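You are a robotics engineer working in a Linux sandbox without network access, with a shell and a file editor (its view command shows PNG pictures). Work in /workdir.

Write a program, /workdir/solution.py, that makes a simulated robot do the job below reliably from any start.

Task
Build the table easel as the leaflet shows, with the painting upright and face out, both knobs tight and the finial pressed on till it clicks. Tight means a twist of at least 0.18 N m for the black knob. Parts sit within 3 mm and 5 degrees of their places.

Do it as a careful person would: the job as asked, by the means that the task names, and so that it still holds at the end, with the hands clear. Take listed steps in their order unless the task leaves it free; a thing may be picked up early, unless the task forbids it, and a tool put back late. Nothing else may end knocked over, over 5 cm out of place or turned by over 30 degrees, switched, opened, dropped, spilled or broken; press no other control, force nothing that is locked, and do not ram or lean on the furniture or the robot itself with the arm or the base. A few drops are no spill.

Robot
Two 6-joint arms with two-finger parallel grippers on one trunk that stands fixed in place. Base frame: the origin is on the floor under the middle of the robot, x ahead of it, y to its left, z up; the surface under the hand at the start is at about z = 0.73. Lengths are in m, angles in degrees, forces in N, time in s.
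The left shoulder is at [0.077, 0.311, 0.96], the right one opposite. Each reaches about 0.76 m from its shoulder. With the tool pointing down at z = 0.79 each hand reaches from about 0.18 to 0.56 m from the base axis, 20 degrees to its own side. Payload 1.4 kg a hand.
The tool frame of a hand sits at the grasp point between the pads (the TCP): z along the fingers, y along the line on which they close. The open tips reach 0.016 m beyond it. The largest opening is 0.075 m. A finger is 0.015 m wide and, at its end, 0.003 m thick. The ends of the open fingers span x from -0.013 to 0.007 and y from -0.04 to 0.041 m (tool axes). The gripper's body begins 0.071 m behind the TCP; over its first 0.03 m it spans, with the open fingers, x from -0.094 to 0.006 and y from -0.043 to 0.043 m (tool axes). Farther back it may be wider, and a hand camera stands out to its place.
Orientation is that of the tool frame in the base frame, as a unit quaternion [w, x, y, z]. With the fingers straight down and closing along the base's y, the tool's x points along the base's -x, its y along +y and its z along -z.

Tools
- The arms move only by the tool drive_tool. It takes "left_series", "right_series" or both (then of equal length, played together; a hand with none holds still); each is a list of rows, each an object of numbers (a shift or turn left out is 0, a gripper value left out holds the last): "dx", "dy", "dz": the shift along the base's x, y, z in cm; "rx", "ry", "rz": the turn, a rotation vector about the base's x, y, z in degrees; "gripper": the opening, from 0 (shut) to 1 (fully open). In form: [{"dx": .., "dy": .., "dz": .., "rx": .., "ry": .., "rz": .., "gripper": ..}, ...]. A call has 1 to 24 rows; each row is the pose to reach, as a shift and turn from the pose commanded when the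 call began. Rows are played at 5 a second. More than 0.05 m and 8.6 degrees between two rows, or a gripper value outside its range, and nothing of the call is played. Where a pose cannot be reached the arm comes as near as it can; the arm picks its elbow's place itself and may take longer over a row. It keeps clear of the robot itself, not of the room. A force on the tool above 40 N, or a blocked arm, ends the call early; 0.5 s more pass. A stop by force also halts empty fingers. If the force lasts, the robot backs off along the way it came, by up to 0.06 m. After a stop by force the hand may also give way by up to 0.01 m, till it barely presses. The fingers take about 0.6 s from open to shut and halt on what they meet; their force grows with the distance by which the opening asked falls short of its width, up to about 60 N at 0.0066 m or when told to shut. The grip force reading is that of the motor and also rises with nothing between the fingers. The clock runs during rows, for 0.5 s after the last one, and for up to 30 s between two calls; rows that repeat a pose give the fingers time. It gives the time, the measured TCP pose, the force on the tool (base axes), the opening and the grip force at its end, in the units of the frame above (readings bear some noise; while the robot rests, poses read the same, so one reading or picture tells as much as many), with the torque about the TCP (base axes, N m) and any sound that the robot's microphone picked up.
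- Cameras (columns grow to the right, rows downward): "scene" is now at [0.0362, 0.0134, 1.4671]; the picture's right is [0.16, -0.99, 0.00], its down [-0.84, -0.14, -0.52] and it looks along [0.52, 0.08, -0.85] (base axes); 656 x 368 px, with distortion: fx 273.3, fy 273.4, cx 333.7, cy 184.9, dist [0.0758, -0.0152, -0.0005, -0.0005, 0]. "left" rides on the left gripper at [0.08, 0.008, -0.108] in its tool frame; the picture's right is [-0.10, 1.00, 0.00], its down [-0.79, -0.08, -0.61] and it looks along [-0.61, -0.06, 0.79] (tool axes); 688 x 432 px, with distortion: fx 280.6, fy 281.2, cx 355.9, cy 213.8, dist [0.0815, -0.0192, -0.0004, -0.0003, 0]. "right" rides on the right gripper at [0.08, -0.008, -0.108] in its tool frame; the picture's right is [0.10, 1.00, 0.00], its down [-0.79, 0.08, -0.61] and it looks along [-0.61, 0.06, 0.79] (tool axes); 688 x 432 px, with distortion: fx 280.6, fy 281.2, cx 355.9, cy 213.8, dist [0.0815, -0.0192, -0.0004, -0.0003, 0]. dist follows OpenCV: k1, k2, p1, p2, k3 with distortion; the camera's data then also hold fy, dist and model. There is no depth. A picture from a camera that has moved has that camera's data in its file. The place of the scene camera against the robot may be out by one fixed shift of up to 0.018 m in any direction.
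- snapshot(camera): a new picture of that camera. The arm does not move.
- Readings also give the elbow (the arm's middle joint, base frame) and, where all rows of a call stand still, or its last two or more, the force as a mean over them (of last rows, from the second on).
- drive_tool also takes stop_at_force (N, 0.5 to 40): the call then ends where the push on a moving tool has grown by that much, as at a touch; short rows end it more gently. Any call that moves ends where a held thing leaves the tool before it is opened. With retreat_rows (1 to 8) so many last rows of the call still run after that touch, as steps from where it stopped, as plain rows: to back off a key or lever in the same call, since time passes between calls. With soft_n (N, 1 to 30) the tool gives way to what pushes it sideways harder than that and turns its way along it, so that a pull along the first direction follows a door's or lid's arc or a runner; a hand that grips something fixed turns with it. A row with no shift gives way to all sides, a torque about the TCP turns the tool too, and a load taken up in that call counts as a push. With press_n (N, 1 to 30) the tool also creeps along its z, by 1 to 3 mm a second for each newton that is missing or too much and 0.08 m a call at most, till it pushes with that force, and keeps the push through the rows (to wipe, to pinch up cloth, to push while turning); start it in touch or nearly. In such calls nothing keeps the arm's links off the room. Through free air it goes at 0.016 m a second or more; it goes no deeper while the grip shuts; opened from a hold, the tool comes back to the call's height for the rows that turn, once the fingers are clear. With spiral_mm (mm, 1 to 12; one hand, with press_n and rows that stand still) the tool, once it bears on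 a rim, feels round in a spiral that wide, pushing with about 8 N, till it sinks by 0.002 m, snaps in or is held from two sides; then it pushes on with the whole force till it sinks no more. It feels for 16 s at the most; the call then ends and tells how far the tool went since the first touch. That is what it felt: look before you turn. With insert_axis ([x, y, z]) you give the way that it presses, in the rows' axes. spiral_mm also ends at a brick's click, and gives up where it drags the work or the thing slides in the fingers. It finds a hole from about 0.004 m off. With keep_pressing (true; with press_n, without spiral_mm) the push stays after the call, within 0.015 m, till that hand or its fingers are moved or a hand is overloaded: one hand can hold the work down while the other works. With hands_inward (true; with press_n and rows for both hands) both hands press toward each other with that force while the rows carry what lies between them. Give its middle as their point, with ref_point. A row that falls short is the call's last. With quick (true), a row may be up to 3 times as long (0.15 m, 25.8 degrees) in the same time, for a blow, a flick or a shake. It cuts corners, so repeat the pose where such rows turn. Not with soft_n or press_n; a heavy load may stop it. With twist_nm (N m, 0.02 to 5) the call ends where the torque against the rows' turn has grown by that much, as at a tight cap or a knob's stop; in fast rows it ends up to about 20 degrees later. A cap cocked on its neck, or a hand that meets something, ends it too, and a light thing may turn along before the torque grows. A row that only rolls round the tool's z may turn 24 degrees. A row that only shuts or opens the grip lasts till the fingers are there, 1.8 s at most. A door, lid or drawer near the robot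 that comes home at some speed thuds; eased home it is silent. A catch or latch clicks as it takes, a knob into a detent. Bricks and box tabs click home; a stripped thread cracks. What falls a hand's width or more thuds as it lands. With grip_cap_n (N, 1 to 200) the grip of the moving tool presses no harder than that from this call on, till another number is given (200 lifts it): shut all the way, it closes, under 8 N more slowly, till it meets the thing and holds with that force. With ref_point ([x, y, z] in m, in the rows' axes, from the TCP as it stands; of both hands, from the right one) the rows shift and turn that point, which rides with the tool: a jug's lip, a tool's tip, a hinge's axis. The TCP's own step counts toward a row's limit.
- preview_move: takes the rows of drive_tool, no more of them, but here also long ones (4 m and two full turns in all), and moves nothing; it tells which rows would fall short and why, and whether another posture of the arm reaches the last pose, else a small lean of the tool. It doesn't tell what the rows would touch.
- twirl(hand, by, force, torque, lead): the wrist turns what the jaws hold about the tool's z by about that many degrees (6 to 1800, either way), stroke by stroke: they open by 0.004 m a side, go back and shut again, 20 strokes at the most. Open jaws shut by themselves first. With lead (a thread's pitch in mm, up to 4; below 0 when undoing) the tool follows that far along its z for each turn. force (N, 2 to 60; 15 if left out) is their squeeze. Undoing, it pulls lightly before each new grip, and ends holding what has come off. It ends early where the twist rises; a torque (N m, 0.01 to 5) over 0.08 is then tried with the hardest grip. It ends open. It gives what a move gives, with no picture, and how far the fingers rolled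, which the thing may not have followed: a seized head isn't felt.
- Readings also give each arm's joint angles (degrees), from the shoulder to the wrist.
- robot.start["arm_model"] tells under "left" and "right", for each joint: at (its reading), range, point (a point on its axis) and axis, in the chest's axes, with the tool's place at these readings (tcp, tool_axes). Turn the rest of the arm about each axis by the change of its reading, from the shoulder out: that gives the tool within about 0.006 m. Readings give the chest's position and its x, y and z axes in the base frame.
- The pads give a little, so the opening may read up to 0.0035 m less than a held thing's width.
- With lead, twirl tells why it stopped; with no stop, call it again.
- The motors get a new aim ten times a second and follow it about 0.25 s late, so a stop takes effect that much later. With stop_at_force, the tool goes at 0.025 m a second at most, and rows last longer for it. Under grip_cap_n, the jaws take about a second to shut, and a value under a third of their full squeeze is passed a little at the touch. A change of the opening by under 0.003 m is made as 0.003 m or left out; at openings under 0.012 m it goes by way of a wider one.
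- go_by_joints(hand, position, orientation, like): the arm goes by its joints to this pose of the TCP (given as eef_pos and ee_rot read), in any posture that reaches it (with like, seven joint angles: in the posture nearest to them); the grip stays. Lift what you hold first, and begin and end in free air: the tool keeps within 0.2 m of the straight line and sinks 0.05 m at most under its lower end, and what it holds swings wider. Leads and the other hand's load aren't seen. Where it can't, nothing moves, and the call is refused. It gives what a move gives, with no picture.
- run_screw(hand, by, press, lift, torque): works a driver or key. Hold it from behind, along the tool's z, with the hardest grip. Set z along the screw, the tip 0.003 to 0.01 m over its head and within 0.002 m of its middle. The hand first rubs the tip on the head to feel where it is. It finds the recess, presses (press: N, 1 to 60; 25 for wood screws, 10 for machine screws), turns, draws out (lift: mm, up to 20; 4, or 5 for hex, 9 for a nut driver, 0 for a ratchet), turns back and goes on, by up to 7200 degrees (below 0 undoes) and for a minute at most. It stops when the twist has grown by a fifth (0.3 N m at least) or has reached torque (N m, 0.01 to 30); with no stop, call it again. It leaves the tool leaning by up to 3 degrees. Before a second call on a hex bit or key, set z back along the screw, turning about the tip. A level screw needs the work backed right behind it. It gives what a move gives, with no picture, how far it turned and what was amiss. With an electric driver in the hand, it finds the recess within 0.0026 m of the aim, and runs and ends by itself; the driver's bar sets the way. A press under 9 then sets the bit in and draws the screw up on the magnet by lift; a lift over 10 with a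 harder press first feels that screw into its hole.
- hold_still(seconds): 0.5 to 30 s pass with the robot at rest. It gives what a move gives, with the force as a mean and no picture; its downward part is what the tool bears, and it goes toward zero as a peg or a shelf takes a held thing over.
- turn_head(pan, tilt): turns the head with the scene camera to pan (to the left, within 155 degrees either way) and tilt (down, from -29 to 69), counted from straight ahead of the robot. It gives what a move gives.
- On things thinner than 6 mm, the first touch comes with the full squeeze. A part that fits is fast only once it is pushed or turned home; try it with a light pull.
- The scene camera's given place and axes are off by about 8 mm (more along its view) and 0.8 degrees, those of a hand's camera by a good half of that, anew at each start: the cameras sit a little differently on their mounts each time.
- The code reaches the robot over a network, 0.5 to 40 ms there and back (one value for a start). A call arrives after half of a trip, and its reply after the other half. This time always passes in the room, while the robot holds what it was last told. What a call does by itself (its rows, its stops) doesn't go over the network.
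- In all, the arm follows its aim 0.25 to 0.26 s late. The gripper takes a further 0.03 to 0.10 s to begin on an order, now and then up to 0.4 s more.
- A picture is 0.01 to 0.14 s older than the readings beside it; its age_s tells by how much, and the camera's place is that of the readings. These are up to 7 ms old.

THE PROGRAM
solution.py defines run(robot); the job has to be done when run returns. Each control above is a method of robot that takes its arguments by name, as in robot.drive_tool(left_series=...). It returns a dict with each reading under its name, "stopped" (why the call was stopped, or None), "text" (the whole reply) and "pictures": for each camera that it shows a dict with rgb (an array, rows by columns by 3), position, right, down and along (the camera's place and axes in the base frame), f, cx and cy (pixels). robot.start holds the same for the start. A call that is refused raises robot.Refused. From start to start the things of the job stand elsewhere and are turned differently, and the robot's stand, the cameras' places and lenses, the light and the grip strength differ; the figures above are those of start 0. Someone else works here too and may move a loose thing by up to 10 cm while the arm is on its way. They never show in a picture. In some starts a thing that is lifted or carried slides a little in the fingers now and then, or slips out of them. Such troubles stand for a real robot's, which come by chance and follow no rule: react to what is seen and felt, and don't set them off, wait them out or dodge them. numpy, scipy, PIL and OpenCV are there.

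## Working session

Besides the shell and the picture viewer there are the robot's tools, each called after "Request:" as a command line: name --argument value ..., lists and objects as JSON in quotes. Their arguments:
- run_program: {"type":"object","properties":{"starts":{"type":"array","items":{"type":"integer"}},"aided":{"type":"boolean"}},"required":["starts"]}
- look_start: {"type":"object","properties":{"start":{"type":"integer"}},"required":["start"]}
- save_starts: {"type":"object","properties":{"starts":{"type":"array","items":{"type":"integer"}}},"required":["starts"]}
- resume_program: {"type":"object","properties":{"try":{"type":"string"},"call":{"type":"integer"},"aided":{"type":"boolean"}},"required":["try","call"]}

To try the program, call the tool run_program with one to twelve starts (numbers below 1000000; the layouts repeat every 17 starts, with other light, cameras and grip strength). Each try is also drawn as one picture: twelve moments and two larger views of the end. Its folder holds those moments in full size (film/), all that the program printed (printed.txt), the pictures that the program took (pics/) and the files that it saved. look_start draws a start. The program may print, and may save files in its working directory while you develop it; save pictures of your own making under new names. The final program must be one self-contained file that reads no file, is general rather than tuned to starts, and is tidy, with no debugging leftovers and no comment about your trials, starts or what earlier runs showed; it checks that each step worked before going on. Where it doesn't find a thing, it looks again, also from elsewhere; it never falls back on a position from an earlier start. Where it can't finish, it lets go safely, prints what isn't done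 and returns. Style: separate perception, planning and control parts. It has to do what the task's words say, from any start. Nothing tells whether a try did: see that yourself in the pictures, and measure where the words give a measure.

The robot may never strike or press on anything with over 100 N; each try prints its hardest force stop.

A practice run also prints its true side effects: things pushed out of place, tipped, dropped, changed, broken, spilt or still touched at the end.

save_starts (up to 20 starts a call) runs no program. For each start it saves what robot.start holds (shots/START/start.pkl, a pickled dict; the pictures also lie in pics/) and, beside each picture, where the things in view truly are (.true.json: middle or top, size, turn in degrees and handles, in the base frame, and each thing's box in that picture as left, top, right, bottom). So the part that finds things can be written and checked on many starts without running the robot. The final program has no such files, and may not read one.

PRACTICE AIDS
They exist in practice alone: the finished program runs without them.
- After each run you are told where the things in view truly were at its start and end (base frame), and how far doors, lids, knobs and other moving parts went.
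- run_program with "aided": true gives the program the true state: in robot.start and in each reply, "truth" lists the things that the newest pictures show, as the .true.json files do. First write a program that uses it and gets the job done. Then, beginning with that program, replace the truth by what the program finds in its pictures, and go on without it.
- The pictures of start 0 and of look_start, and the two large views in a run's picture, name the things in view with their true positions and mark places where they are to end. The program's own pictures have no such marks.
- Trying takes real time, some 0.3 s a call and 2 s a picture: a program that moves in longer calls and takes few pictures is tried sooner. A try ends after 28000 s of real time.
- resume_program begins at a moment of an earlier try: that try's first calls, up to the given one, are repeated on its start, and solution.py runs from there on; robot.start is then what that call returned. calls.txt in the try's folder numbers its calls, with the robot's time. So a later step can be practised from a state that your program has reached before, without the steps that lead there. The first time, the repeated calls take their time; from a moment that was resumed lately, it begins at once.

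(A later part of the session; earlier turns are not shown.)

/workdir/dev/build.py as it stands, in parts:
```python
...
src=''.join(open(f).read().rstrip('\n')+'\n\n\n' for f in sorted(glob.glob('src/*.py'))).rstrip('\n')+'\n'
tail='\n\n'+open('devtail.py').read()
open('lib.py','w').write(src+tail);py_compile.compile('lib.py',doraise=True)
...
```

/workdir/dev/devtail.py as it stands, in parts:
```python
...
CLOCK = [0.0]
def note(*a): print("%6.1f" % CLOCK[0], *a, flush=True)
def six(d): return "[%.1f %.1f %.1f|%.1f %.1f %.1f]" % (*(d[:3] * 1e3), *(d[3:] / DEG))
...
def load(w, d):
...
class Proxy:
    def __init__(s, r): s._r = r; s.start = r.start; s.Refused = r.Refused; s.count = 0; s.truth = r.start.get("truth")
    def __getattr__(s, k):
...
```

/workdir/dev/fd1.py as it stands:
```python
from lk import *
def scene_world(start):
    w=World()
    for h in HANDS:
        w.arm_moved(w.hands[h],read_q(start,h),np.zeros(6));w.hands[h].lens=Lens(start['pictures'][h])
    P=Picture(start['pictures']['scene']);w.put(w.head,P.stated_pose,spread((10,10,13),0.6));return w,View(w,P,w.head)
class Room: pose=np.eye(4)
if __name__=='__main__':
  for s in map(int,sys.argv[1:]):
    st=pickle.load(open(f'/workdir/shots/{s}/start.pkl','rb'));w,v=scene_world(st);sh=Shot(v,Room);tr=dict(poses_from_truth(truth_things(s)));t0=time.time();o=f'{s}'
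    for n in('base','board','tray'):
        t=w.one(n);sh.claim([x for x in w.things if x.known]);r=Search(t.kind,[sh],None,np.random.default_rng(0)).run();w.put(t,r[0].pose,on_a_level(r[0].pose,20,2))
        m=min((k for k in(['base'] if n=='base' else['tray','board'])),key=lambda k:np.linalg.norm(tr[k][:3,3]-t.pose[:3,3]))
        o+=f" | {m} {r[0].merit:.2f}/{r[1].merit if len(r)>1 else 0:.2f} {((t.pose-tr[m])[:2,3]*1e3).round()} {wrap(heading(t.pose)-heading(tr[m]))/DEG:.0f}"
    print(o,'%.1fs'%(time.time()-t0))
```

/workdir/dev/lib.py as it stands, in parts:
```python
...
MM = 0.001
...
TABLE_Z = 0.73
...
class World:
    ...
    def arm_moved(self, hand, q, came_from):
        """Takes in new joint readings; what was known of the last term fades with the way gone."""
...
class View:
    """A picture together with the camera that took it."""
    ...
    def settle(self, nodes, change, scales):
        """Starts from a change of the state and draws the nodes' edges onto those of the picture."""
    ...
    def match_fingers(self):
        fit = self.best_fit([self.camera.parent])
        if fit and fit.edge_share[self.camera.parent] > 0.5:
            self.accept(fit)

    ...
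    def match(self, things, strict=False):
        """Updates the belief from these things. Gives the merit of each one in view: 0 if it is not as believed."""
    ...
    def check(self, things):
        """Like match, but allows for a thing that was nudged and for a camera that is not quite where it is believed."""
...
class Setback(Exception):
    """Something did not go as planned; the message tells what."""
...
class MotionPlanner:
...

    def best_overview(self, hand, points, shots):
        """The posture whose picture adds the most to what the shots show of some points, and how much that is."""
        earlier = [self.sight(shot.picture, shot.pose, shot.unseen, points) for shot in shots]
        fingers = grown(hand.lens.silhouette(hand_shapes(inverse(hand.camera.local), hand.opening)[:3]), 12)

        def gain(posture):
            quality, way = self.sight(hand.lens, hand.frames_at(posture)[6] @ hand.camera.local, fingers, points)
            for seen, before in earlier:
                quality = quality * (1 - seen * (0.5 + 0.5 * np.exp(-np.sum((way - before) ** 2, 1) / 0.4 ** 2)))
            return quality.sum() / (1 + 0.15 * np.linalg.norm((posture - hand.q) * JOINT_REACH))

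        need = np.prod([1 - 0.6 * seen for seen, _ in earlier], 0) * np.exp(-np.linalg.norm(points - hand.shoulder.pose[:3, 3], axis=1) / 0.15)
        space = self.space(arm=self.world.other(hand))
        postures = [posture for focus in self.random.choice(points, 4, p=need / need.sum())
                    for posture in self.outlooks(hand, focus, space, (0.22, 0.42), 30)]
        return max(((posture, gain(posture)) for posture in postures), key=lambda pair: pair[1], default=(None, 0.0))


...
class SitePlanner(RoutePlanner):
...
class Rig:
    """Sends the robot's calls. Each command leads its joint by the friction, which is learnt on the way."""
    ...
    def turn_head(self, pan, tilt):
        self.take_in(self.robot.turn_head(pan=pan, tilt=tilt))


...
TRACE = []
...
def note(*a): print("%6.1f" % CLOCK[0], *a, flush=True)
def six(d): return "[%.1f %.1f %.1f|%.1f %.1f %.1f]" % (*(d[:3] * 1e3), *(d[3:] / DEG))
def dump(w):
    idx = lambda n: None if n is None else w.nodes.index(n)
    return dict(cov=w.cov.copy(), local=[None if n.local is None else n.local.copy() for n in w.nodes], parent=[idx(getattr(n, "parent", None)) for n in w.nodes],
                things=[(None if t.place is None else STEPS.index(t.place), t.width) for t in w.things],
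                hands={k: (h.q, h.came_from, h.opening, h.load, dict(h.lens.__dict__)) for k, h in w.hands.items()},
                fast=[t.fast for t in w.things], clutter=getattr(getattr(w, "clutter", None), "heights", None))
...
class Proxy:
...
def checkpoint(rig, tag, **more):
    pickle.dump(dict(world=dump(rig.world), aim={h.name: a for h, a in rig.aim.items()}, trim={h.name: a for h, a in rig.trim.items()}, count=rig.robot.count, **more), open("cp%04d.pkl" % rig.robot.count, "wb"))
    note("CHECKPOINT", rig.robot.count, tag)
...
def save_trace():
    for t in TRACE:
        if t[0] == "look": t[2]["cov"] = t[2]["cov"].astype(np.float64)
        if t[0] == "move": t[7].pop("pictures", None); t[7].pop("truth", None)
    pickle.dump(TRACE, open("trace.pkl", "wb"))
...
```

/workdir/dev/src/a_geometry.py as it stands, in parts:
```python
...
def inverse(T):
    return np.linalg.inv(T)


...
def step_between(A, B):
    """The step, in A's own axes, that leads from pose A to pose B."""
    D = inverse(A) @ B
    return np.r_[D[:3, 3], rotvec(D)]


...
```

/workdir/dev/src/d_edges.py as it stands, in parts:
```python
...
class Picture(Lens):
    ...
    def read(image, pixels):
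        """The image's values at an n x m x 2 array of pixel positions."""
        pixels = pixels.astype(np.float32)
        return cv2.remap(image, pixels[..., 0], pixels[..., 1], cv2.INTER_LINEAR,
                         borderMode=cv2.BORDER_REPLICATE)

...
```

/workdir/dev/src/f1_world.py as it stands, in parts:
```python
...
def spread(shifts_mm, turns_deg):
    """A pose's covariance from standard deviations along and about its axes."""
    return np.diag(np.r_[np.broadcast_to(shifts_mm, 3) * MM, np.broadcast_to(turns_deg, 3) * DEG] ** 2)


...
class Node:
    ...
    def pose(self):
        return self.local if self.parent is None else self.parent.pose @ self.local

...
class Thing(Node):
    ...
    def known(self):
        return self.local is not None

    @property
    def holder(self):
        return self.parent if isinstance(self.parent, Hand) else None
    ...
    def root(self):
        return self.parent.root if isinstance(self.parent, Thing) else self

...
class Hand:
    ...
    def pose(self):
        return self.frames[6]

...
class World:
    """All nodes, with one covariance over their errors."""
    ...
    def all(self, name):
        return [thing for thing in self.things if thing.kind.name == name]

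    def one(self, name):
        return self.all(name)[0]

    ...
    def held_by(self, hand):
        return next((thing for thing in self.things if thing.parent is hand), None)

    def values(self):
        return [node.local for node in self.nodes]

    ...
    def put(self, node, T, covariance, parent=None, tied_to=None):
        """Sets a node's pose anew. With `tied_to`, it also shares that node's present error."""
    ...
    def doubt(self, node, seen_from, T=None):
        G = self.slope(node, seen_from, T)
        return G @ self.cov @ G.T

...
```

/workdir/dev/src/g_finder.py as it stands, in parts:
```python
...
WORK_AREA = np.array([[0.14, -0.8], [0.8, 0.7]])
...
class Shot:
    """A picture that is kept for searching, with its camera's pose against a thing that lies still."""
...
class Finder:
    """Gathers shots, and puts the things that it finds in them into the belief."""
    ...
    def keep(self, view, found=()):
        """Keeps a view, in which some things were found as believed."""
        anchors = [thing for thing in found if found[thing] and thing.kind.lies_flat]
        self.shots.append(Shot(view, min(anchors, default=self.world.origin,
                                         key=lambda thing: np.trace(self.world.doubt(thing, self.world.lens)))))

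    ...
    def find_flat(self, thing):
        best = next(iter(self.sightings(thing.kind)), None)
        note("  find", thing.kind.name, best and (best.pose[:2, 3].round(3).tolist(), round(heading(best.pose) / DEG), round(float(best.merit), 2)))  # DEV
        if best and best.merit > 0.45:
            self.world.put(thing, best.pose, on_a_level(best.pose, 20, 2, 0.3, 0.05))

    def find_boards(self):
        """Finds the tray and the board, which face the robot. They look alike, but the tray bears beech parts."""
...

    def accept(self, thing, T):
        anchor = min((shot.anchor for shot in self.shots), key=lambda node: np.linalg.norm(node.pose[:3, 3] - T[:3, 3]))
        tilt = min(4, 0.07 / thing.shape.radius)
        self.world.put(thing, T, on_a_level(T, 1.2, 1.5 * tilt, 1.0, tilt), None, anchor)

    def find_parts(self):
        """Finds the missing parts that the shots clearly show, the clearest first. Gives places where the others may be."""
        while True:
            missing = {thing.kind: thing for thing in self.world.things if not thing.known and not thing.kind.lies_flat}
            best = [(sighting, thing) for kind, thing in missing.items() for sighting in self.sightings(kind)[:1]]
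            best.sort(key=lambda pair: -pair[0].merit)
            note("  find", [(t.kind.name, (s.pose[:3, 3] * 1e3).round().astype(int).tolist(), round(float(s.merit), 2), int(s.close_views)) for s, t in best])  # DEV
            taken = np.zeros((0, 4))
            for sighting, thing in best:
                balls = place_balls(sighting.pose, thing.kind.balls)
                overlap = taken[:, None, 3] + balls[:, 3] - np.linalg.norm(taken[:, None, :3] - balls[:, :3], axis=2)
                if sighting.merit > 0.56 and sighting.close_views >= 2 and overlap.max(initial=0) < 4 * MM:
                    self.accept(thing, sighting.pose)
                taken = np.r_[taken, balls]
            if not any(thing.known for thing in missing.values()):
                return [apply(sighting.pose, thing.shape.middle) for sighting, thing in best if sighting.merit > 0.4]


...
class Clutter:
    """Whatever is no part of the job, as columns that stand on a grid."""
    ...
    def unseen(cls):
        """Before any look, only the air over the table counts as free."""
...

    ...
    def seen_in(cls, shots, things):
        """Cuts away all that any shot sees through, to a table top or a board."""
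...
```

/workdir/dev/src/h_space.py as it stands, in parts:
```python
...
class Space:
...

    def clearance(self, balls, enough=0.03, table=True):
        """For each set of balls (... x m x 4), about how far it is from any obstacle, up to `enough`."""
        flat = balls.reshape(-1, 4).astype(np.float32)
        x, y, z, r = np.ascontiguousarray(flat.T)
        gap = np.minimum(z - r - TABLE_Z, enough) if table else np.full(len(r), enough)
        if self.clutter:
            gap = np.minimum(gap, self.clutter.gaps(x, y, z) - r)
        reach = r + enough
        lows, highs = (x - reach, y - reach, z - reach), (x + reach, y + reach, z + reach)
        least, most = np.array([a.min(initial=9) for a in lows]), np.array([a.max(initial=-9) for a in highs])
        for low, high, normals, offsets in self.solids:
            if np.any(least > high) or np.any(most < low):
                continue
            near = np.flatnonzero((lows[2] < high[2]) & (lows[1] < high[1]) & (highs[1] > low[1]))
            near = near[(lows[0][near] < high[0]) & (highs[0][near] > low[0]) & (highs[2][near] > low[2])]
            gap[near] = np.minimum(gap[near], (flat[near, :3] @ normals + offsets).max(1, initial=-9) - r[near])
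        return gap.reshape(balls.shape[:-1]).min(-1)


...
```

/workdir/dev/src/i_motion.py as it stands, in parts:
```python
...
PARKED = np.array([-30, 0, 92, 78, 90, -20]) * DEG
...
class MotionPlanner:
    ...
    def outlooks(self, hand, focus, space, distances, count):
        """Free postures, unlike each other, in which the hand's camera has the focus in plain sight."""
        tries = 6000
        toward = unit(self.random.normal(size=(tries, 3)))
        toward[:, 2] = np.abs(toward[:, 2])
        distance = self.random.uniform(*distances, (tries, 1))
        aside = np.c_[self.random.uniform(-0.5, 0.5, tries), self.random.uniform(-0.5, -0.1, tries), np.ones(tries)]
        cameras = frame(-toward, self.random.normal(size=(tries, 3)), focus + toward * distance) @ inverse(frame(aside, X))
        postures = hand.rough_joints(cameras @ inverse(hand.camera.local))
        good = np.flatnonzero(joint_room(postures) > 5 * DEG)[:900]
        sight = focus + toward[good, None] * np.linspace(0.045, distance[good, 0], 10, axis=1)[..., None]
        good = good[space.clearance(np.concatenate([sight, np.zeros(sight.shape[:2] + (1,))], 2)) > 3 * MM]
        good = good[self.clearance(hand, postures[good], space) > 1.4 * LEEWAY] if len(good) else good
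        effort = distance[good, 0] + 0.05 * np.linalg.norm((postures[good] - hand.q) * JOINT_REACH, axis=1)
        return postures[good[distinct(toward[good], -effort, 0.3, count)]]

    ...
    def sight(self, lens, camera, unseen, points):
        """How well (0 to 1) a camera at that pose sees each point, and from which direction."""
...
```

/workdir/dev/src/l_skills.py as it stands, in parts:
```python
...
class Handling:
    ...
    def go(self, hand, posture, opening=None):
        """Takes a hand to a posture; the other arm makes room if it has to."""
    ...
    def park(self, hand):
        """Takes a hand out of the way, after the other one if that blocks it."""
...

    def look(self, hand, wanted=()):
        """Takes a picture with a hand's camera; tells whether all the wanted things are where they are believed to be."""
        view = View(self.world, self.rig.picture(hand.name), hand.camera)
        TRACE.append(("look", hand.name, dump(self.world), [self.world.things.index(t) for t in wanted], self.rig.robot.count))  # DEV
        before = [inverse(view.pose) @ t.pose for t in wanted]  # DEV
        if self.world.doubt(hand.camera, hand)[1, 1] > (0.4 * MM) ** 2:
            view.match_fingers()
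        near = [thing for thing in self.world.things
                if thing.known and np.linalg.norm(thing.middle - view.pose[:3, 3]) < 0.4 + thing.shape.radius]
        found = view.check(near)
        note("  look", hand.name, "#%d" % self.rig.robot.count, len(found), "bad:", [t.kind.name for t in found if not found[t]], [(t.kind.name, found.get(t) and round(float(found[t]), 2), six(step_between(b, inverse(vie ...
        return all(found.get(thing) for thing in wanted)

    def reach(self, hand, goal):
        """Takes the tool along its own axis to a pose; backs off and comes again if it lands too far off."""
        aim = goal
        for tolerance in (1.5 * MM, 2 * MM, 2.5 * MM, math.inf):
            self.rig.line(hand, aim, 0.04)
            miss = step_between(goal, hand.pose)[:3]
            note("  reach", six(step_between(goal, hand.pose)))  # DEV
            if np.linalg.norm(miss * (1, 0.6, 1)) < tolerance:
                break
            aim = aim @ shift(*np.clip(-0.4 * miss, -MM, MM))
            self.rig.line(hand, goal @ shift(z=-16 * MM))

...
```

View /workdir/start0/pics/000_scene.png

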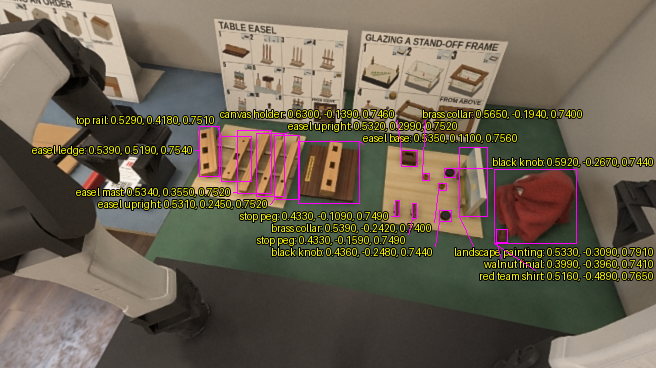

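```bash
cd /workdir/dev && mv src/l_skills.py src/l1_skills.py && python - <<'EOF'
import re
p='src/l1_skills.py';s=open(p).read()
old=s[s.index("    def look(self, hand, wanted=()):"):s.index("    def reach(self, hand, goal):")]
new='''    def observe(self, hand, wanted=()):
        """Updates the belief from a new picture of a hand's camera; gives the view and the merit of each thing in it."""
        view = View(self.world, self.rig.picture(hand.name), hand.camera)
        TRACE.append(("look", hand.name, dump(self.world), [self.world.things.index(t) for t in wanted], self.rig.robot.count))  # DEV
        before = [inverse(view.pose) @ t.pose for t in wanted]  # DEV
        if self.world.doubt(hand.camera, hand)[1, 1] > (0.4 * MM) ** 2:
            view.match_fingers()
        found = view.check([thing for thing in self.world.things if thing in wanted
                            or thing.known and np.linalg.norm(thing.middle - view.pose[:3, 3]) < 0.4 + thing.shape.radius])
        note("  look", hand.name, "#%d" % self.rig.robot.count, len(found), "bad:", [t.kind.name for t in found if not found[t]], [(t.kind.name, found.get(t) and round(float(found[t]), 2), six(step_between(b, inverse(view.pose) @ t.pose))) for t, b in zip(wanted, before)])  # DEV
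        return view, found

    def look(self, hand, wanted=()):
        """Tells whether a new picture shows all the wanted things where they are believed to be."""
        _, found = self.observe(hand, wanted)
        return all(found.get(thing) for thing in wanted)

'''
s=s.replace(old,new);open(p,'w').write(s)
p='src/f1_world.py';s=open(p).read()
s=s.replace('''        return self.local is not None

    @property
    def holder''','''        return self.root.local is not None

    @property
    def holder''')
open(p,'w').write(s)
p='src/g_finder.py';s=open(p).read()
s=s.replace("if not thing.known and not thing.kind.lies_flat}","if not (thing.known or thing.place or thing.kind.lies_flat)}")
open(p,'w').write(s)
EOF
cat > src/l2_scouting.py <<'EOF'
# ======================================================================
# Control, part 3: looking round for things
# ======================================================================

HEAD_POSES = ((0, 58), (18, 52), (-18, 52), (0, 66))


def points_around(places, radius):
    """A grid of points just over the table, within a radius of any of the places."""
    step = min(radius / 3, 0.035)
    grid = np.stack(np.meshgrid(*(np.arange(low, high, step) for low, high in WORK_AREA.T), TABLE_Z + 0.02), -1).reshape(-1, 3)
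    near = np.linalg.norm(grid[:, None, :2] - np.array(places)[:, :2], axis=2).min(1) < radius
    return grid[near & (grid[:, 0] > 0.2) & (grid[:, 0] < 0.7)]


class Scouting:
    def __init__(self, handling):
        self.handling, self.world, self.rig, self.planner = handling, handling.world, handling.rig, handling.planner
        self.finder, self.head_pose = Finder(self.world), None

    @property
    def unknown(self):
        return [thing for thing in self.world.things if not thing.known]

    def head_view(self, head_pose):
        turned, self.head_pose = head_pose != self.head_pose, head_pose
        if turned:
            self.rig.turn_head(*head_pose)
        picture = self.rig.picture("scene")
        if turned:
            self.world.put(self.world.head, picture.stated_pose, spread((10, 10, 13), 0.6))
        return View(self.world, picture, self.world.head)

    def find_flat_things(self):
        """Finds the base, the tray and the board with the head's camera."""
        flat = [thing for thing in self.world.things if thing.kind.lies_flat]
        for head_pose in HEAD_POSES:
            view = self.head_view(head_pose)
            self.finder.find_flat_things(view)
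            if all(thing.known for thing in flat):
                return
        raise Setback(f"the {self.unknown[0].kind.name} was not found")

    def look_over(self, points, most):
        """Takes pictures of some points with each free hand, for as long as they add enough."""
        for hand in self.world.hands.values():
            for _ in range(0 if self.world.held_by(hand) else most):
                posture, gain = self.planner.best_overview(hand, points, self.finder.shots)
                note("  overview", hand.name, "%.3f" % (gain / len(points)))  # DEV
                if gain < 0.04 * len(points):
                    break
                self.handling.go(hand, posture)
                self.finder.keep(*self.handling.observe(hand))
            self.handling.park(hand)

    def find_parts(self, points):
        """Looks for the missing parts at these points first, then where they seem to be, then everywhere."""
        everywhere = points_around([self.world.origin.pose[:3, 3]], 1.0)
        for count in range(6):
            if not self.unknown:
                return
            self.look_over(points, 3 if count else 5)
            places = self.finder.find_parts()
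            points = points_around(places, 0.04) if places and count % 3 < 2 else everywhere
        if self.unknown:
            raise Setback(f"the {self.unknown[0].kind.name} was not found")

    def survey(self):
        """Finds all the things of the job, and maps whatever else stands about."""
        self.world.clutter = Clutter.unseen()
        for hand in self.world.hands.values():
            self.handling.park(hand)
        self.find_flat_things()
        self.find_parts(points_around([self.world.one(name).middle for name in ("tray", "board")], 0.25))
        self.world.clutter = Clutter.seen_in(self.finder.shots, self.world.things)
        self.finder.shots = []
EOF
python - <<'EOF'
p='/workdir/dev/src/g_finder.py';s=open(p).read()
s=s.replace('''    def accept(self, thing, T):''','''    def find_flat_things(self, view):
        """Starts afresh with a view from afar, and finds in it the base and the boards if they are missing."""
        base, lost = self.world.one("base"), [thing for thing in self.world.things if thing.kind.lies_flat and not thing.known]
        view.match([thing for thing in self.world.things if thing.known and thing.shape.radius > 60 * MM])
        self.shots = [Shot(view, self.world.origin)]
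        if base in lost:
            self.find_flat(base)
        if set(lost) - {base}:
            self.find_boards()
        new = [thing for thing in lost if thing.known]
        if new:
            view.accept(view.settle(new, np.zeros(len(self.world.cov)), (3, 2, 1.5, 1)))
        self.shots = []
        self.keep(view, view.match([thing for thing in self.world.things if thing.known and thing.kind.lies_flat]))

    def accept(self, thing, T):''')
open(p,'w').write(s)
EOF
cat > r4.py <<'EOF'
def run(robot):
    try:
        robot=Proxy(robot);w=World();w.logged=True
        rig=Rig(robot,w);P=SitePlanner(w);H=Handling(w,rig,P);S=Scouting(H)
        S.survey();checkpoint(rig,'surveyed')
        import resource;note('MB',resource.getrusage(resource.RUSAGE_SELF).ru_maxrss//1024)
    except Exception: traceback.print_exc(file=__import__('sys').stdout);checkpoint(rig,'failed')
    save_trace()
EOF
python build.py r4.py; sed -n 1,60p src/d_edges.py; tail -3 ../runs/021_start11/printed.txt | cut -c1-200; ls ../runs/021_start11 | head -20
```

```text
3160 lines
# ======================================================================
# Perception, part 1: pictures, and where a model's edges lie in them
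# ======================================================================

class Lens:
    """How a camera maps points, given in its own axes, to pixels."""

    def __init__(self, data):
        self.height, self.width = np.shape(data["rgb"])[:2]
        self.focal = np.array([data["f"], data.get("fy", data["f"])], float)
        self.centre = np.array([data["cx"], data["cy"]], float)
        self.dist = np.array(data.get("dist", np.zeros(5)), float)

    def project(self, points):
        depth = np.maximum(points[..., 2], 1e-3)
        x, y = points[..., 0] / depth, points[..., 1] / depth
        k1, k2, p1, p2 = self.dist[:4].tolist()
        r2 = np.minimum(x * x + y * y, 3.0)
        gain = 1 + r2 * (k1 + k2 * r2)
        u = x * gain + 2 * p1 * x * y + p2 * (r2 + 2 * x * x)
        v = y * gain + 2 * p2 * x * y + p1 * (r2 + 2 * y * y)
        return np.stack([u, v], -1) * self.focal.astype(u.dtype) + self.centre.astype(u.dtype)

    def pixel_slopes(self, points):
        """How the pixels of the points change as the points move: n x 2 x 3."""
        here = self.project(points)
        return np.stack([(self.project(points + 1e-6 * e) - here) / 1e-6 for e in np.eye(3)], -1)

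    def rays(self, pixels):
        lens = np.array([[self.focal[0], 0, self.centre[0]], [0, self.focal[1], self.centre[1]], [0, 0, 1]])
        flat = cv2.undistortPoints(np.asarray(pixels, float).reshape(-1, 1, 2), lens, self.dist)[:, 0]
        return unit(np.c_[flat, np.ones(len(flat))])

    def inside(self, pixels, margin=4):
        return ((pixels[..., 0] > margin) & (pixels[..., 0] < self.width - 1 - margin)
                & (pixels[..., 1] > margin) & (pixels[..., 1] < self.height - 1 - margin))

    def index_of(self, pixels):
        """The place of each pixel in a flattened map; those outside go to the border."""
        column = np.clip(pixels[..., 0] + 0.5, 0, self.width - 1).astype(np.int32)
        return np.clip(pixels[..., 1] + 0.5, 0, self.height - 1).astype(np.int32) * self.width + column

    def silhouette(self, placed, colours=None):
        """The pixels that some (shape, pose) pairs cover, or their pieces of some colours."""
        mask = np.zeros((self.height, self.width), np.uint8)
        for shape, T in placed:
            for solid in shape.solids:
                corners = apply(T, solid.corners)
                ahead = corners[corners[:, 2] > 0.02]
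                between = (ahead[:, None] + np.linspace(0, 1, 7)[:, None, None, None] * (corners - ahead[:, None])).reshape(-1, 3)
                pixels = self.project(between[between[:, 2] > 0.02])
                if len(pixels) and (colours is None or solid.colour in colours):
                    cv2.fillConvexPoly(mask, cv2.convexHull(pixels.round().astype(np.int32)), 1)
        return mask > 0


class Picture(Lens):
    def __init__(self, data):
        super().__init__(data)
        self.rgb = np.asarray(data["rgb"])
  File "solution.py", line 2764, in do_step
    raise Setback('gave up')
<run_path>.Setback: gave up
calls.txt
cp0018.pkl
cp0056.pkl
cp0068.pkl
cp0085.pkl
cp0098.pkl
cp0127.pkl
cp0150.pkl
cp0192.pkl
cp0230.pkl
cp0270.pkl
cp0282.pkl
cp0302.pkl
cp0365.pkl
cp0404.pkl
cp0421.pkl
cp0470.pkl
cp0517.pkl
cp0531.pkl
cp0541.pkl
```

Request:
run_program --starts '[3,5]'

```text
start 3: the program ran to its end; ended at 5 s after 4 calls; force stops 0; side effects: none; picture: runs/024_start3/film.png
truly, at the start (base frame, m): easel base middle [0.412, 0.157, 0.756], turned 179.0 degrees; easel upright middle [0.549, 0.309, 0.752], turned -85.0 degrees; stop peg middle [0.443, 0.003, 0.749], turned -94.0 degrees; brass collar middle [0.496, -0.089, 0.74], turned 161.0 degrees; easel upright middle [0.545, 0.363, 0.752], turned -85.0 degrees; stop peg middle [0.439, -0.047, 0.749], turned -94.0 degrees; brass collar middle [0.515, -0.157, 0.74], turned -119.0 degrees; easel mast middle [0.541, 0.419, 0.752], turned -85.0 degrees; easel ledge middle [0.608, 0.645, 0.74], turned 0.0 degrees; top rail middle [0.563, 0.525, 0.751], turned 159.0 degrees; landscape painting middle [0.53, -0.202, 0.791], turned 176.0 degrees; canvas holder middle [0.637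, -0.039, 0.746], turned 86.0 degrees; black knob middle [0.588, 0.02, 0.744], turned -49.0 degrees; black knob middle [0.602, -0.116, 0.744], turned -71.0 degrees; walnut finial middle [0.427, -0.243, 0.743], turned -26.0 degrees; red team shirt middle [0.516, -0.389, 0.765], its own corners (two of the hem, then the upper outer ends) [[0.436, -0.383, 0.732], [0.515, -0.363, 0.731], [0.534, -0.487, 0.731], [0.456, -0.316, 0.733]], the middle of its top edge [0.609, -0.441, 0.732], 18% lying open
truly, at the end (base frame, m): easel base middle [0.412, 0.157, 0.756], turned 179.0 degrees; easel upright middle [0.549, 0.309, 0.752], turned -85.0 degrees; stop peg middle [0.443, 0.003, 0.749], turned -94.0 degrees; brass collar middle [0.496, -0.089, 0.74], turned 161.0 degrees; easel upright middle [0.545, 0.363, 0.752], turned -85.0 degrees; stop peg middle [0.439, -0.047, 0.749], turned -94.0 degrees; brass collar middle [0.515, -0.157, 0.74], turned -119.0 degrees; easel mast middle [0.541, 0.419, 0.752], turned -85.0 degrees; easel ledge middle [0.608, 0.645, 0.74], turned 0.0 degrees; top rail middle [0.563, 0.525, 0.751], turned 159.0 degrees; landscape painting middle [0.53, -0.202, 0.791], turned 176.0 degrees; canvas holder middle [0.637, -0.039, 0.746], turned 86.0 degrees; black knob middle [0.588, 0.02, 0.744], turned -49.0 degrees; black knob middle [0.602, -0.116, 0.744], turned -71.0 degrees; walnut finial middle [0.427, -0.243, 0.743], turned -26.0 degrees; red team shirt middle [0.516, -0.389, 0.765], its own corners (two of the hem, then the upper outer ends) [[0.436, -0.383, 0.732], [0.515, -0.363, 0.731], [0.534, -0.487, 0.731], [0.456, -0.316, 0.733]], the middle of its top edge [0.609, -0.441, 0.732], 18% lying open
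', [600, -106, 756], 0.64, 0), ('peg', [624, -32, 748], 0.62, 0), ('collar', [504, -81, 740], 0.59, 0), ('finial', [636, -20, 741], 0.56, 0)]
   5.3   overview left 0.000
   5.3   overview right 0.000
   5.3   find [('ledge', [536, 300, 776], 0.77, 0), ('rail', [616, 651, 744], 0.75, 0), ('upright', [434, 309, 752], 0.74, 0), ('painting', [609, -228, 743], 0.71, 0), ('mast', [668, 436, 756], 0.71, 0), ('holder', [636, -32, 760], 0.65, 0), ('knob', [601, -105, 756], 0.65, 0), ('peg', [655, -31, 750], 0.62, 0), ('collar', [501, -79, 744], 0.62, 0), ('finial', [653, -15, 749], 0.6, 0)]
   5.3   overview left 0.000
   5.3   overview right 0.000
   5.3   find [('ledge', [532, 300, 776], 0.76, 0), ('rail', [618, 651, 743], 0.75, 0), ('upright', [435, 308, 752], 0.73, 0), ('painting', [813, 550, 779], 0.72, 0), ('mast', [435, 307, 756], 0.68, 0), ('peg', [624, -29, 749], 0.64, 0), ('holder', [649, -31, 756], 0.64, 0), ('knob', [604, -106, 755], 0.64, 0), ('collar', [504, -80, 740], 0.6, 0), ('finial', [638, -21, 736], 0.53, 0)]
   5.3   overview left 0.000
   5.3   overview right 0.000
   5.3   find [('ledge', [536, 299, 779], 0.77, 0), ('rail', [614, 648, 745], 0.74, 0), ('upright', [436, 308, 752], 0.74, 0), ('painting', [795, 537, 830], 0.74, 0), ('mast', [427, 417, 757], 0.71, 0), ('knob', [600, -107, 755], 0.64, 0), ('peg', [623, -30, 750], 0.63, 0), ('holder', [652, -32, 753], 0.63, 0), ('collar', [501, -80, 746], 0.61, 0), ('finial', [645, -20, 736], 0.54, 0)]
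   5.3   overview left 0.000
   5.3   overview right 0.000
   5.3   find [('rail', [620, 654, 740], 0.74, 0), ('upright', [435, 308, 752], 0.74, 0), ('ledge', [616, 630, 743], 0.72, 0), ('mast', [653, 330, 746], 0.72, 0), ('painting', [762, 117, 776], 0.69, 0), ('knob', [602, -106, 756], 0.65, 0), ('peg', [622, -30, 751], 0.62, 0), ('collar', [501, -80, 743], 0.61, 0), ('holder', [657, -32, 750], 0.59, 0), ('finial', [662, -24, 743], 0.55, 0)]
Traceback (most recent call last):
  File "solution.py", line 3230, in run
    S.survey();checkpoint(rig,'surveyed')
    ~~~~~~~~^^
  File "solution.py", line 2805, in survey
    self.find_parts(points_around([self.world.one(name).middle for name in ("tray", "board")], 0.25))
    ~~~~~~~~~~~~~~~^^^^^^^^^^^^^^^^^^^^^^^^^^^^^^^^^^^^^^^^^^^^^^^^^^^^^^^^^^^^^^^^^^^^^^^^^^^^^^^^^^
  File "solution.py", line 2797, in find_parts
    raise Setback(f"the {self.unknown[0].kind.name} was not found")
<run_path>.Setback: the upright was not found
   5.3 CHECKPOINT 4 failed

start 5: the program ran to its end; ended at 5 s after 4 calls; force stops 0; side effects: none; picture: runs/024_start5/film.png
truly, at the start (base frame, m): easel base middle [0.504, 0.07, 0.756], turned -80.0 degrees; easel upright middle [0.538, 0.233, 0.752], turned -90.0 degrees; stop peg middle [0.418, -0.125, 0.749], turned -86.0 degrees; brass collar middle [0.507, -0.149, 0.74], turned 88.0 degrees; easel upright middle [0.538, 0.287, 0.752], turned -90.0 degrees; stop peg middle [0.421, -0.175, 0.749], turned -86.0 degrees; brass collar middle [0.375, -0.22, 0.739], turned 72.0 degrees; easel mast middle [0.539, 0.343, 0.752], turned -90.0 degrees; easel ledge middle [0.515, 0.529, 0.751], turned -157.0 degrees; top rail middle [0.544, 0.421, 0.751], turned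 178.0 degrees; landscape painting middle [0.53, -0.318, 0.791], turned -176.0 degrees; canvas holder middle [0.616, -0.142, 0.746], turned 94.0 degrees; black knob middle [0.529, -0.233, 0.744], turned -28.0 degrees; black knob middle [0.402, -0.357, 0.744], turned 174.0 degrees; walnut finial middle [0.593, -0.281, 0.747], turned -126.0 degrees; shipping label middle [0.383, 0.661, 0.805], turned -90.0 degrees
truly, at the end (base frame, m): easel base middle [0.504, 0.07, 0.756], turned -80.0 degrees; easel upright middle [0.538, 0.233, 0.752], turned -90.0 degrees; stop peg middle [0.418, -0.125, 0.749], turned -86.0 degrees; brass collar middle [0.507, -0.149, 0.74], turned 88.0 degrees; easel upright middle [0.538, 0.287, 0.752], turned -90.0 degrees; stop peg middle [0.421, -0.175, 0.749], turned -86.0 degrees; brass collar middle [0.375, -0.22, 0.739], turned 72.0 degrees; easel mast middle [0.539, 0.343, 0.752], turned -90.0 degrees; easel ledge middle [0.515, 0.529, 0.751], turned -157.0 degrees; top rail middle [0.544, 0.421, 0.751], turned 178.0 degrees; landscape painting middle [0.53, -0.318, 0.791], turned -176.0 degrees; canvas holder middle [0.616, -0.142, 0.746], turned 94.0 degrees; black knob middle [0.529, -0.233, 0.744], turned -28.0 degrees; black knob middle [0.402, -0.357, 0.744], turned 174.0 degrees; walnut finial middle [0.593, -0.281, 0.747], turned -126.0 degrees; shipping label middle [0.383, 0.661, 0.805], turned -90.0 degrees
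746], 0.64, 0), ('holder', [615, -152, 750], 0.63, 0), ('knob', [360, 654, 743], 0.63, 0), ('finial', [606, -141, 736], 0.54, 0)]
   5.1   overview left 0.000
   5.1   overview right 0.000
   5.1   find [('ledge', [503, 284, 766], 0.78, 0), ('upright', [412, 281, 752], 0.75, 0), ('mast', [651, 338, 755], 0.74, 0), ('rail', [517, 518, 751], 0.72, 0), ('painting', [771, -9, 758], 0.7, 0), ('knob', [509, -236, 755], 0.69, 0), ('peg', [581, -151, 753], 0.68, 0), ('collar', [493, -155, 746], 0.64, 0), ('holder', [616, -151, 750], 0.62, 0), ('finial', [603, -141, 736], 0.55, 0)]
   5.1   overview left 0.000
   5.1   overview right 0.000
   5.1   find [('upright', [409, 280, 761], 0.77, 0), ('ledge', [503, 224, 788], 0.76, 0), ('mast', [656, 336, 757], 0.74, 0), ('rail', [517, 519, 751], 0.72, 0), ('painting', [761, -13, 762], 0.71, 0), ('knob', [383, -357, 756], 0.69, 0), ('peg', [583, -150, 750], 0.65, 0), ('holder', [615, -150, 750], 0.64, 0), ('collar', [496, -157, 740], 0.61, 0), ('finial', [592, -140, 736], 0.53, 0)]
   5.1   overview left 0.000
   5.1   overview right 0.000
   5.1   find [('ledge', [507, 262, 781], 0.77, 0), ('upright', [410, 281, 752], 0.75, 0), ('painting', [771, 115, 740], 0.75, 0), ('mast', [653, 335, 756], 0.74, 0), ('rail', [518, 519, 751], 0.72, 0), ('peg', [591, -153, 741], 0.65, 0), ('collar', [495, -156, 746], 0.64, 0), ('knob', [385, -361, 740], 0.63, 0), ('holder', [616, -151, 750], 0.62, 0), ('finial', [606, -132, 745], 0.59, 0)]
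   5.1   overview left 0.000
   5.1   overview right 0.000
   5.1   find [('ledge', [499, 207, 790], 0.77, 0), ('upright', [412, 280, 752], 0.75, 0), ('mast', [655, 333, 756], 0.73, 0), ('rail', [517, 519, 751], 0.72, 0), ('painting', [747, 2, 777], 0.7, 0), ('peg', [591, -153, 741], 0.64, 0), ('collar', [493, -156, 746], 0.64, 0), ('knob', [387, -355, 744], 0.64, 0), ('holder', [617, -151, 750], 0.63, 0), ('finial', [603, -141, 736], 0.55, 0)]
Traceback (most recent call last):
  File "solution.py", line 3230, in run
    S.survey();checkpoint(rig,'surveyed')
    ~~~~~~~~^^
  File "solution.py", line 2805, in survey
    self.find_parts(points_around([self.world.one(name).middle for name in ("tray", "board")], 0.25))
    ~~~~~~~~~~~~~~~^^^^^^^^^^^^^^^^^^^^^^^^^^^^^^^^^^^^^^^^^^^^^^^^^^^^^^^^^^^^^^^^^^^^^^^^^^^^^^^^^^
  File "solution.py", line 2797, in find_parts
    raise Setback(f"the {self.unknown[0].kind.name} was not found")
<run_path>.Setback: the upright was not found
   5.1 CHECKPOINT 4 failed
```

```bash
cd /workdir/dev && python - <<'EOF'
p='src/h_space.py';s=open(p).read()
s=s.replace("def clearance(self, balls, enough=0.03, table=True):","def clearance(self, balls, enough=0.03, table=True, clutter=True):").replace("        if self.clutter:\n","        if clutter and self.clutter:\n")
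open(p,'w').write(s)
p='src/i_motion.py';s=open(p).read()
s=s.replace("np.zeros(sight.shape[:2] + (1,))], 2)) > 3 * MM]","np.zeros(sight.shape[:2] + (1,))], 2), clutter=False) > 3 * MM]")
open(p,'w').write(s)
p='devtail.py';s=open(p).read()
s=s.replace('def note(*a): print("%6.1f" % CLOCK[0], *a, flush=True)','LOG = [None]\ndef note(*a): print("%6.1f" % CLOCK[0], *a, flush=True, file=LOG[0])')
s=s.replace('def __init__(s, r): s._r = r;','def __init__(s, r): LOG[0] = open("log.txt", "w"); s._r = r;')
open(p,'w').write(s)
EOF
python build.py r4.py; cat > ov1.py <<'EOF'
from fd1 import *
for s in map(int,sys.argv[1:]):
    st=pickle.load(open(f'/workdir/shots/{s}/start.pkl','rb'));w,v=scene_world(st);F=Finder(w);F.find_flat_things(v);w.clutter=Clutter.unseen();P=SitePlanner(w)
    for h in w.hands.values(): w.arm_moved(h,PARKED.copy(),np.zeros(6))
    pts=points_around([w.one(n).middle for n in('tray','board')],0.25);ims=[]
    for h in w.hands.values():
        for k in range(5):
            t0=time.time();q,g=P.best_overview(h,pts,F.shots)
            if q is None: print('none');break
            w.arm_moved(h,q,np.zeros(6));pic=Picture(st['pictures'][h.name]);vv=View(w,pic,h.camera);F.shots.append(Shot(vv,w.origin))
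            print(h.name,'%.3f'%(g/len(pts)),vv.pose[:3,3],vv.pose[:3,2],'%.1fs'%(time.time()-t0))
        w.arm_moved(h,PARKED.copy(),np.zeros(6))
    cov=np.array([P.sight(sh.picture,sh.pose,sh.unseen,pts)[0] for sh in F.shots[1:]]);print(len(pts),np.bincount((cov>0.2).sum(0)))
EOF
python ov1.py 3 5
```

```text
3160 lines
   0.0   find base ([0.426, 0.169], 178, 0.65)
   0.0   find board ([0.548, -0.098], 85, 0.74)
   0.0   find tray ([0.555, 0.465], 5, 0.6)
left 0.203 [0.29 0.28 1.01] [ 0.82  0.11 -0.56] 0.1s
left 0.153 [0.28 0.53 1.02] [ 0.79 -0.23 -0.57] 0.1s
left 0.149 [ 0.28 -0.13  1.05] [ 0.56  0.23 -0.79] 0.1s
left 0.107 [0.47 0.54 1.1 ] [ 0.39 -0.34 -0.86] 0.1s
left 0.129 [0.52 0.08 1.07] [-0.1  -0.23 -0.97] 0.1s
right 0.119 [ 0.48 -0.4   1.02] [ 0.23  0.78 -0.59] 0.1s
right 0.075 [ 0.48 -0.07  1.05] [-0.27  0.44 -0.86] 0.1s
right 0.062 [ 0.58 -0.21  1.09] [ 0.06  0.38 -0.92] 0.1s
right 0.045 [ 0.35 -0.27  1.04] [ 0.42  0.39 -0.82] 0.1s
right 0.034 [ 0.37 -0.05  1.  ] [ 0.36  0.83 -0.42] 0.1s
268 [ 6 15 32 83 79 31 13  7  2]
   0.0   find base ([0.5, 0.062], -81, 0.66)
   0.0   find board ([0.516, -0.232], 93, 0.72)
   0.0   find tray ([0.534, 0.356], -91, 0.58)
left 0.185 [0.46 0.22 1.03] [ 0.1   0.59 -0.8 ] 0.1s
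left 0.152 [0.28 0.22 1.03] [ 0.64 -0.13 -0.76] 0.1s
left 0.136 [ 0.46 -0.01  1.03] [-0.25 -0.72 -0.65] 0.1s
left 0.119 [0.57 0.05 1.04] [-0.22 -0.65 -0.72] 0.1s
left 0.085 [0.38 0.47 1.01] [ 0.88 -0.02 -0.48] 0.1s
right 0.124 [ 0.49 -0.4   1.05] [ 0.01  0.47 -0.88] 0.1s
right 0.079 [ 0.27 -0.16  1.06] [ 0.51  0.29 -0.81] 0.1s
right 0.071 [ 0.56 -0.27  1.05] [-0.2   0.32 -0.93] 0.1s
right 0.048 [ 0.35 -0.41  1.04] [ 0.42  0.39 -0.82] 0.1s
right 0.052 [ 0.44 -0.01  1.  ] [ 0.45  0.81 -0.37] 0.1s
279 [11 31 37 87 54 30 28  1]
```

Request:
run_program --starts '[3,5]'

```text
start 3: the program ran to its end; ended at 62 s after 26 calls; force stops 0; side effects: none; picture: runs/025_start3/film.png
truly, at the start (base frame, m): easel base middle [0.412, 0.157, 0.756], turned 179.0 degrees; easel upright middle [0.549, 0.309, 0.752], turned -85.0 degrees; stop peg middle [0.443, 0.003, 0.749], turned -94.0 degrees; brass collar middle [0.496, -0.089, 0.74], turned 161.0 degrees; easel upright middle [0.545, 0.363, 0.752], turned -85.0 degrees; stop peg middle [0.439, -0.047, 0.749], turned -94.0 degrees; brass collar middle [0.515, -0.157, 0.74], turned -119.0 degrees; easel mast middle [0.541, 0.419, 0.752], turned -85.0 degrees; easel ledge middle [0.608, 0.645, 0.74], turned 0.0 degrees; top rail middle [0.563, 0.525, 0.751], turned 159.0 degrees; landscape painting middle [0.53, -0.202, 0.791], turned 176.0 degrees; canvas holder middle [0.637, -0.039, 0.746], turned 86.0 degrees; black knob middle [0.588, 0.02, 0.744], turned -49.0 degrees; black knob middle [0.602, -0.116, 0.744], turned -71.0 degrees; walnut finial middle [0.427, -0.243, 0.743], turned -26.0 degrees; red team shirt middle [0.516, -0.389, 0.765], its own corners (two of the hem, then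 the upper outer ends) [[0.436, -0.383, 0.732], [0.515, -0.363, 0.731], [0.534, -0.487, 0.731], [0.456, -0.316, 0.733]], the middle of its top edge [0.609, -0.441, 0.732], 18% lying open
truly, at the end (base frame, m): easel base middle [0.412, 0.157, 0.756], turned 179.0 degrees; easel upright middle [0.549, 0.309, 0.752], turned -85.0 degrees; stop peg middle [0.443, 0.003, 0.749], turned -94.0 degrees; brass collar middle [0.496, -0.089, 0.74], turned 161.0 degrees; easel upright middle [0.545, 0.363, 0.752], turned -85.0 degrees; stop peg middle [0.439, -0.047, 0.749], turned -94.0 degrees; brass collar middle [0.515, -0.157, 0.74], turned -119.0 degrees; easel mast middle [0.541, 0.419, 0.752], turned -85.0 degrees; easel ledge middle [0.608, 0.645, 0.74], turned 0.0 degrees; top rail middle [0.563, 0.525, 0.751], turned 159.0 degrees; landscape painting middle [0.53, -0.202, 0.791], turned 176.0 degrees; canvas holder middle [0.637, -0.039, 0.746], turned 86.0 degrees; black knob middle [0.588, 0.02, 0.744], turned -49.0 degrees; black knob middle [0.602, -0.116, 0.744], turned -71.0 degrees; walnut finial middle [0.427, -0.243, 0.743], turned -26.0 degrees; red team shirt middle [0.516, -0.389, 0.765], its own corners (two of the hem, then the upper outer ends) [[0.436, -0.383, 0.732], [0.515, -0.363, 0.731], [0.534, -0.487, 0.731], [0.456, -0.316, 0.733]], the middle of its top edge [0.609, -0.441, 0.732], 18% lying open

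start 5: the program ran to its end; ended at 60 s after 27 calls; force stops 0; side effects: none; picture: runs/025_start5/film.png
truly, at the start (base frame, m): easel base middle [0.504, 0.07, 0.756], turned -80.0 degrees; easel upright middle [0.538, 0.233, 0.752], turned -90.0 degrees; stop peg middle [0.418, -0.125, 0.749], turned -86.0 degrees; brass collar middle [0.507, -0.149, 0.74], turned 88.0 degrees; easel upright middle [0.538, 0.287, 0.752], turned -90.0 degrees; stop peg middle [0.421, -0.175, 0.749], turned -86.0 degrees; brass collar middle [0.375, -0.22, 0.739], turned 72.0 degrees; easel mast middle [0.539, 0.343, 0.752], turned -90.0 degrees; easel ledge middle [0.515, 0.529, 0.751], turned -157.0 degrees; top rail middle [0.544, 0.421, 0.751], turned 178.0 degrees; landscape painting middle [0.53, -0.318, 0.791], turned -176.0 degrees; canvas holder middle [0.616, -0.142, 0.746], turned 94.0 degrees; black knob middle [0.529, -0.233, 0.744], turned -28.0 degrees; black knob middle [0.402, -0.357, 0.744], turned 174.0 degrees; walnut finial middle [0.593, -0.281, 0.747], turned -126.0 degrees; shipping label middle [0.383, 0.661, 0.805], turned -90.0 degrees
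truly, at the end (base frame, m): easel base middle [0.504, 0.07, 0.756], turned -80.0 degrees; easel upright middle [0.538, 0.233, 0.752], turned -90.0 degrees; stop peg middle [0.418, -0.125, 0.749], turned -86.0 degrees; brass collar middle [0.507, -0.149, 0.74], turned 88.0 degrees; easel upright middle [0.538, 0.287, 0.752], turned -90.0 degrees; stop peg middle [0.421, -0.175, 0.749], turned -86.0 degrees; brass collar middle [0.375, -0.22, 0.739], turned 72.0 degrees; easel mast middle [0.539, 0.343, 0.752], turned -90.0 degrees; easel ledge middle [0.515, 0.529, 0.751], turned -157.0 degrees; top rail middle [0.544, 0.421, 0.751], turned 178.0 degrees; landscape painting middle [0.53, -0.318, 0.791], turned -176.0 degrees; canvas holder middle [0.616, -0.142, 0.746], turned 94.0 degrees; black knob middle [0.529, -0.233, 0.744], turned -28.0 degrees; black knob middle [0.402, -0.357, 0.744], turned 174.0 degrees; walnut finial middle [0.593, -0.281, 0.747], turned -126.0 degrees; shipping label middle [0.383, 0.661, 0.805], turned -90.0 degrees
```

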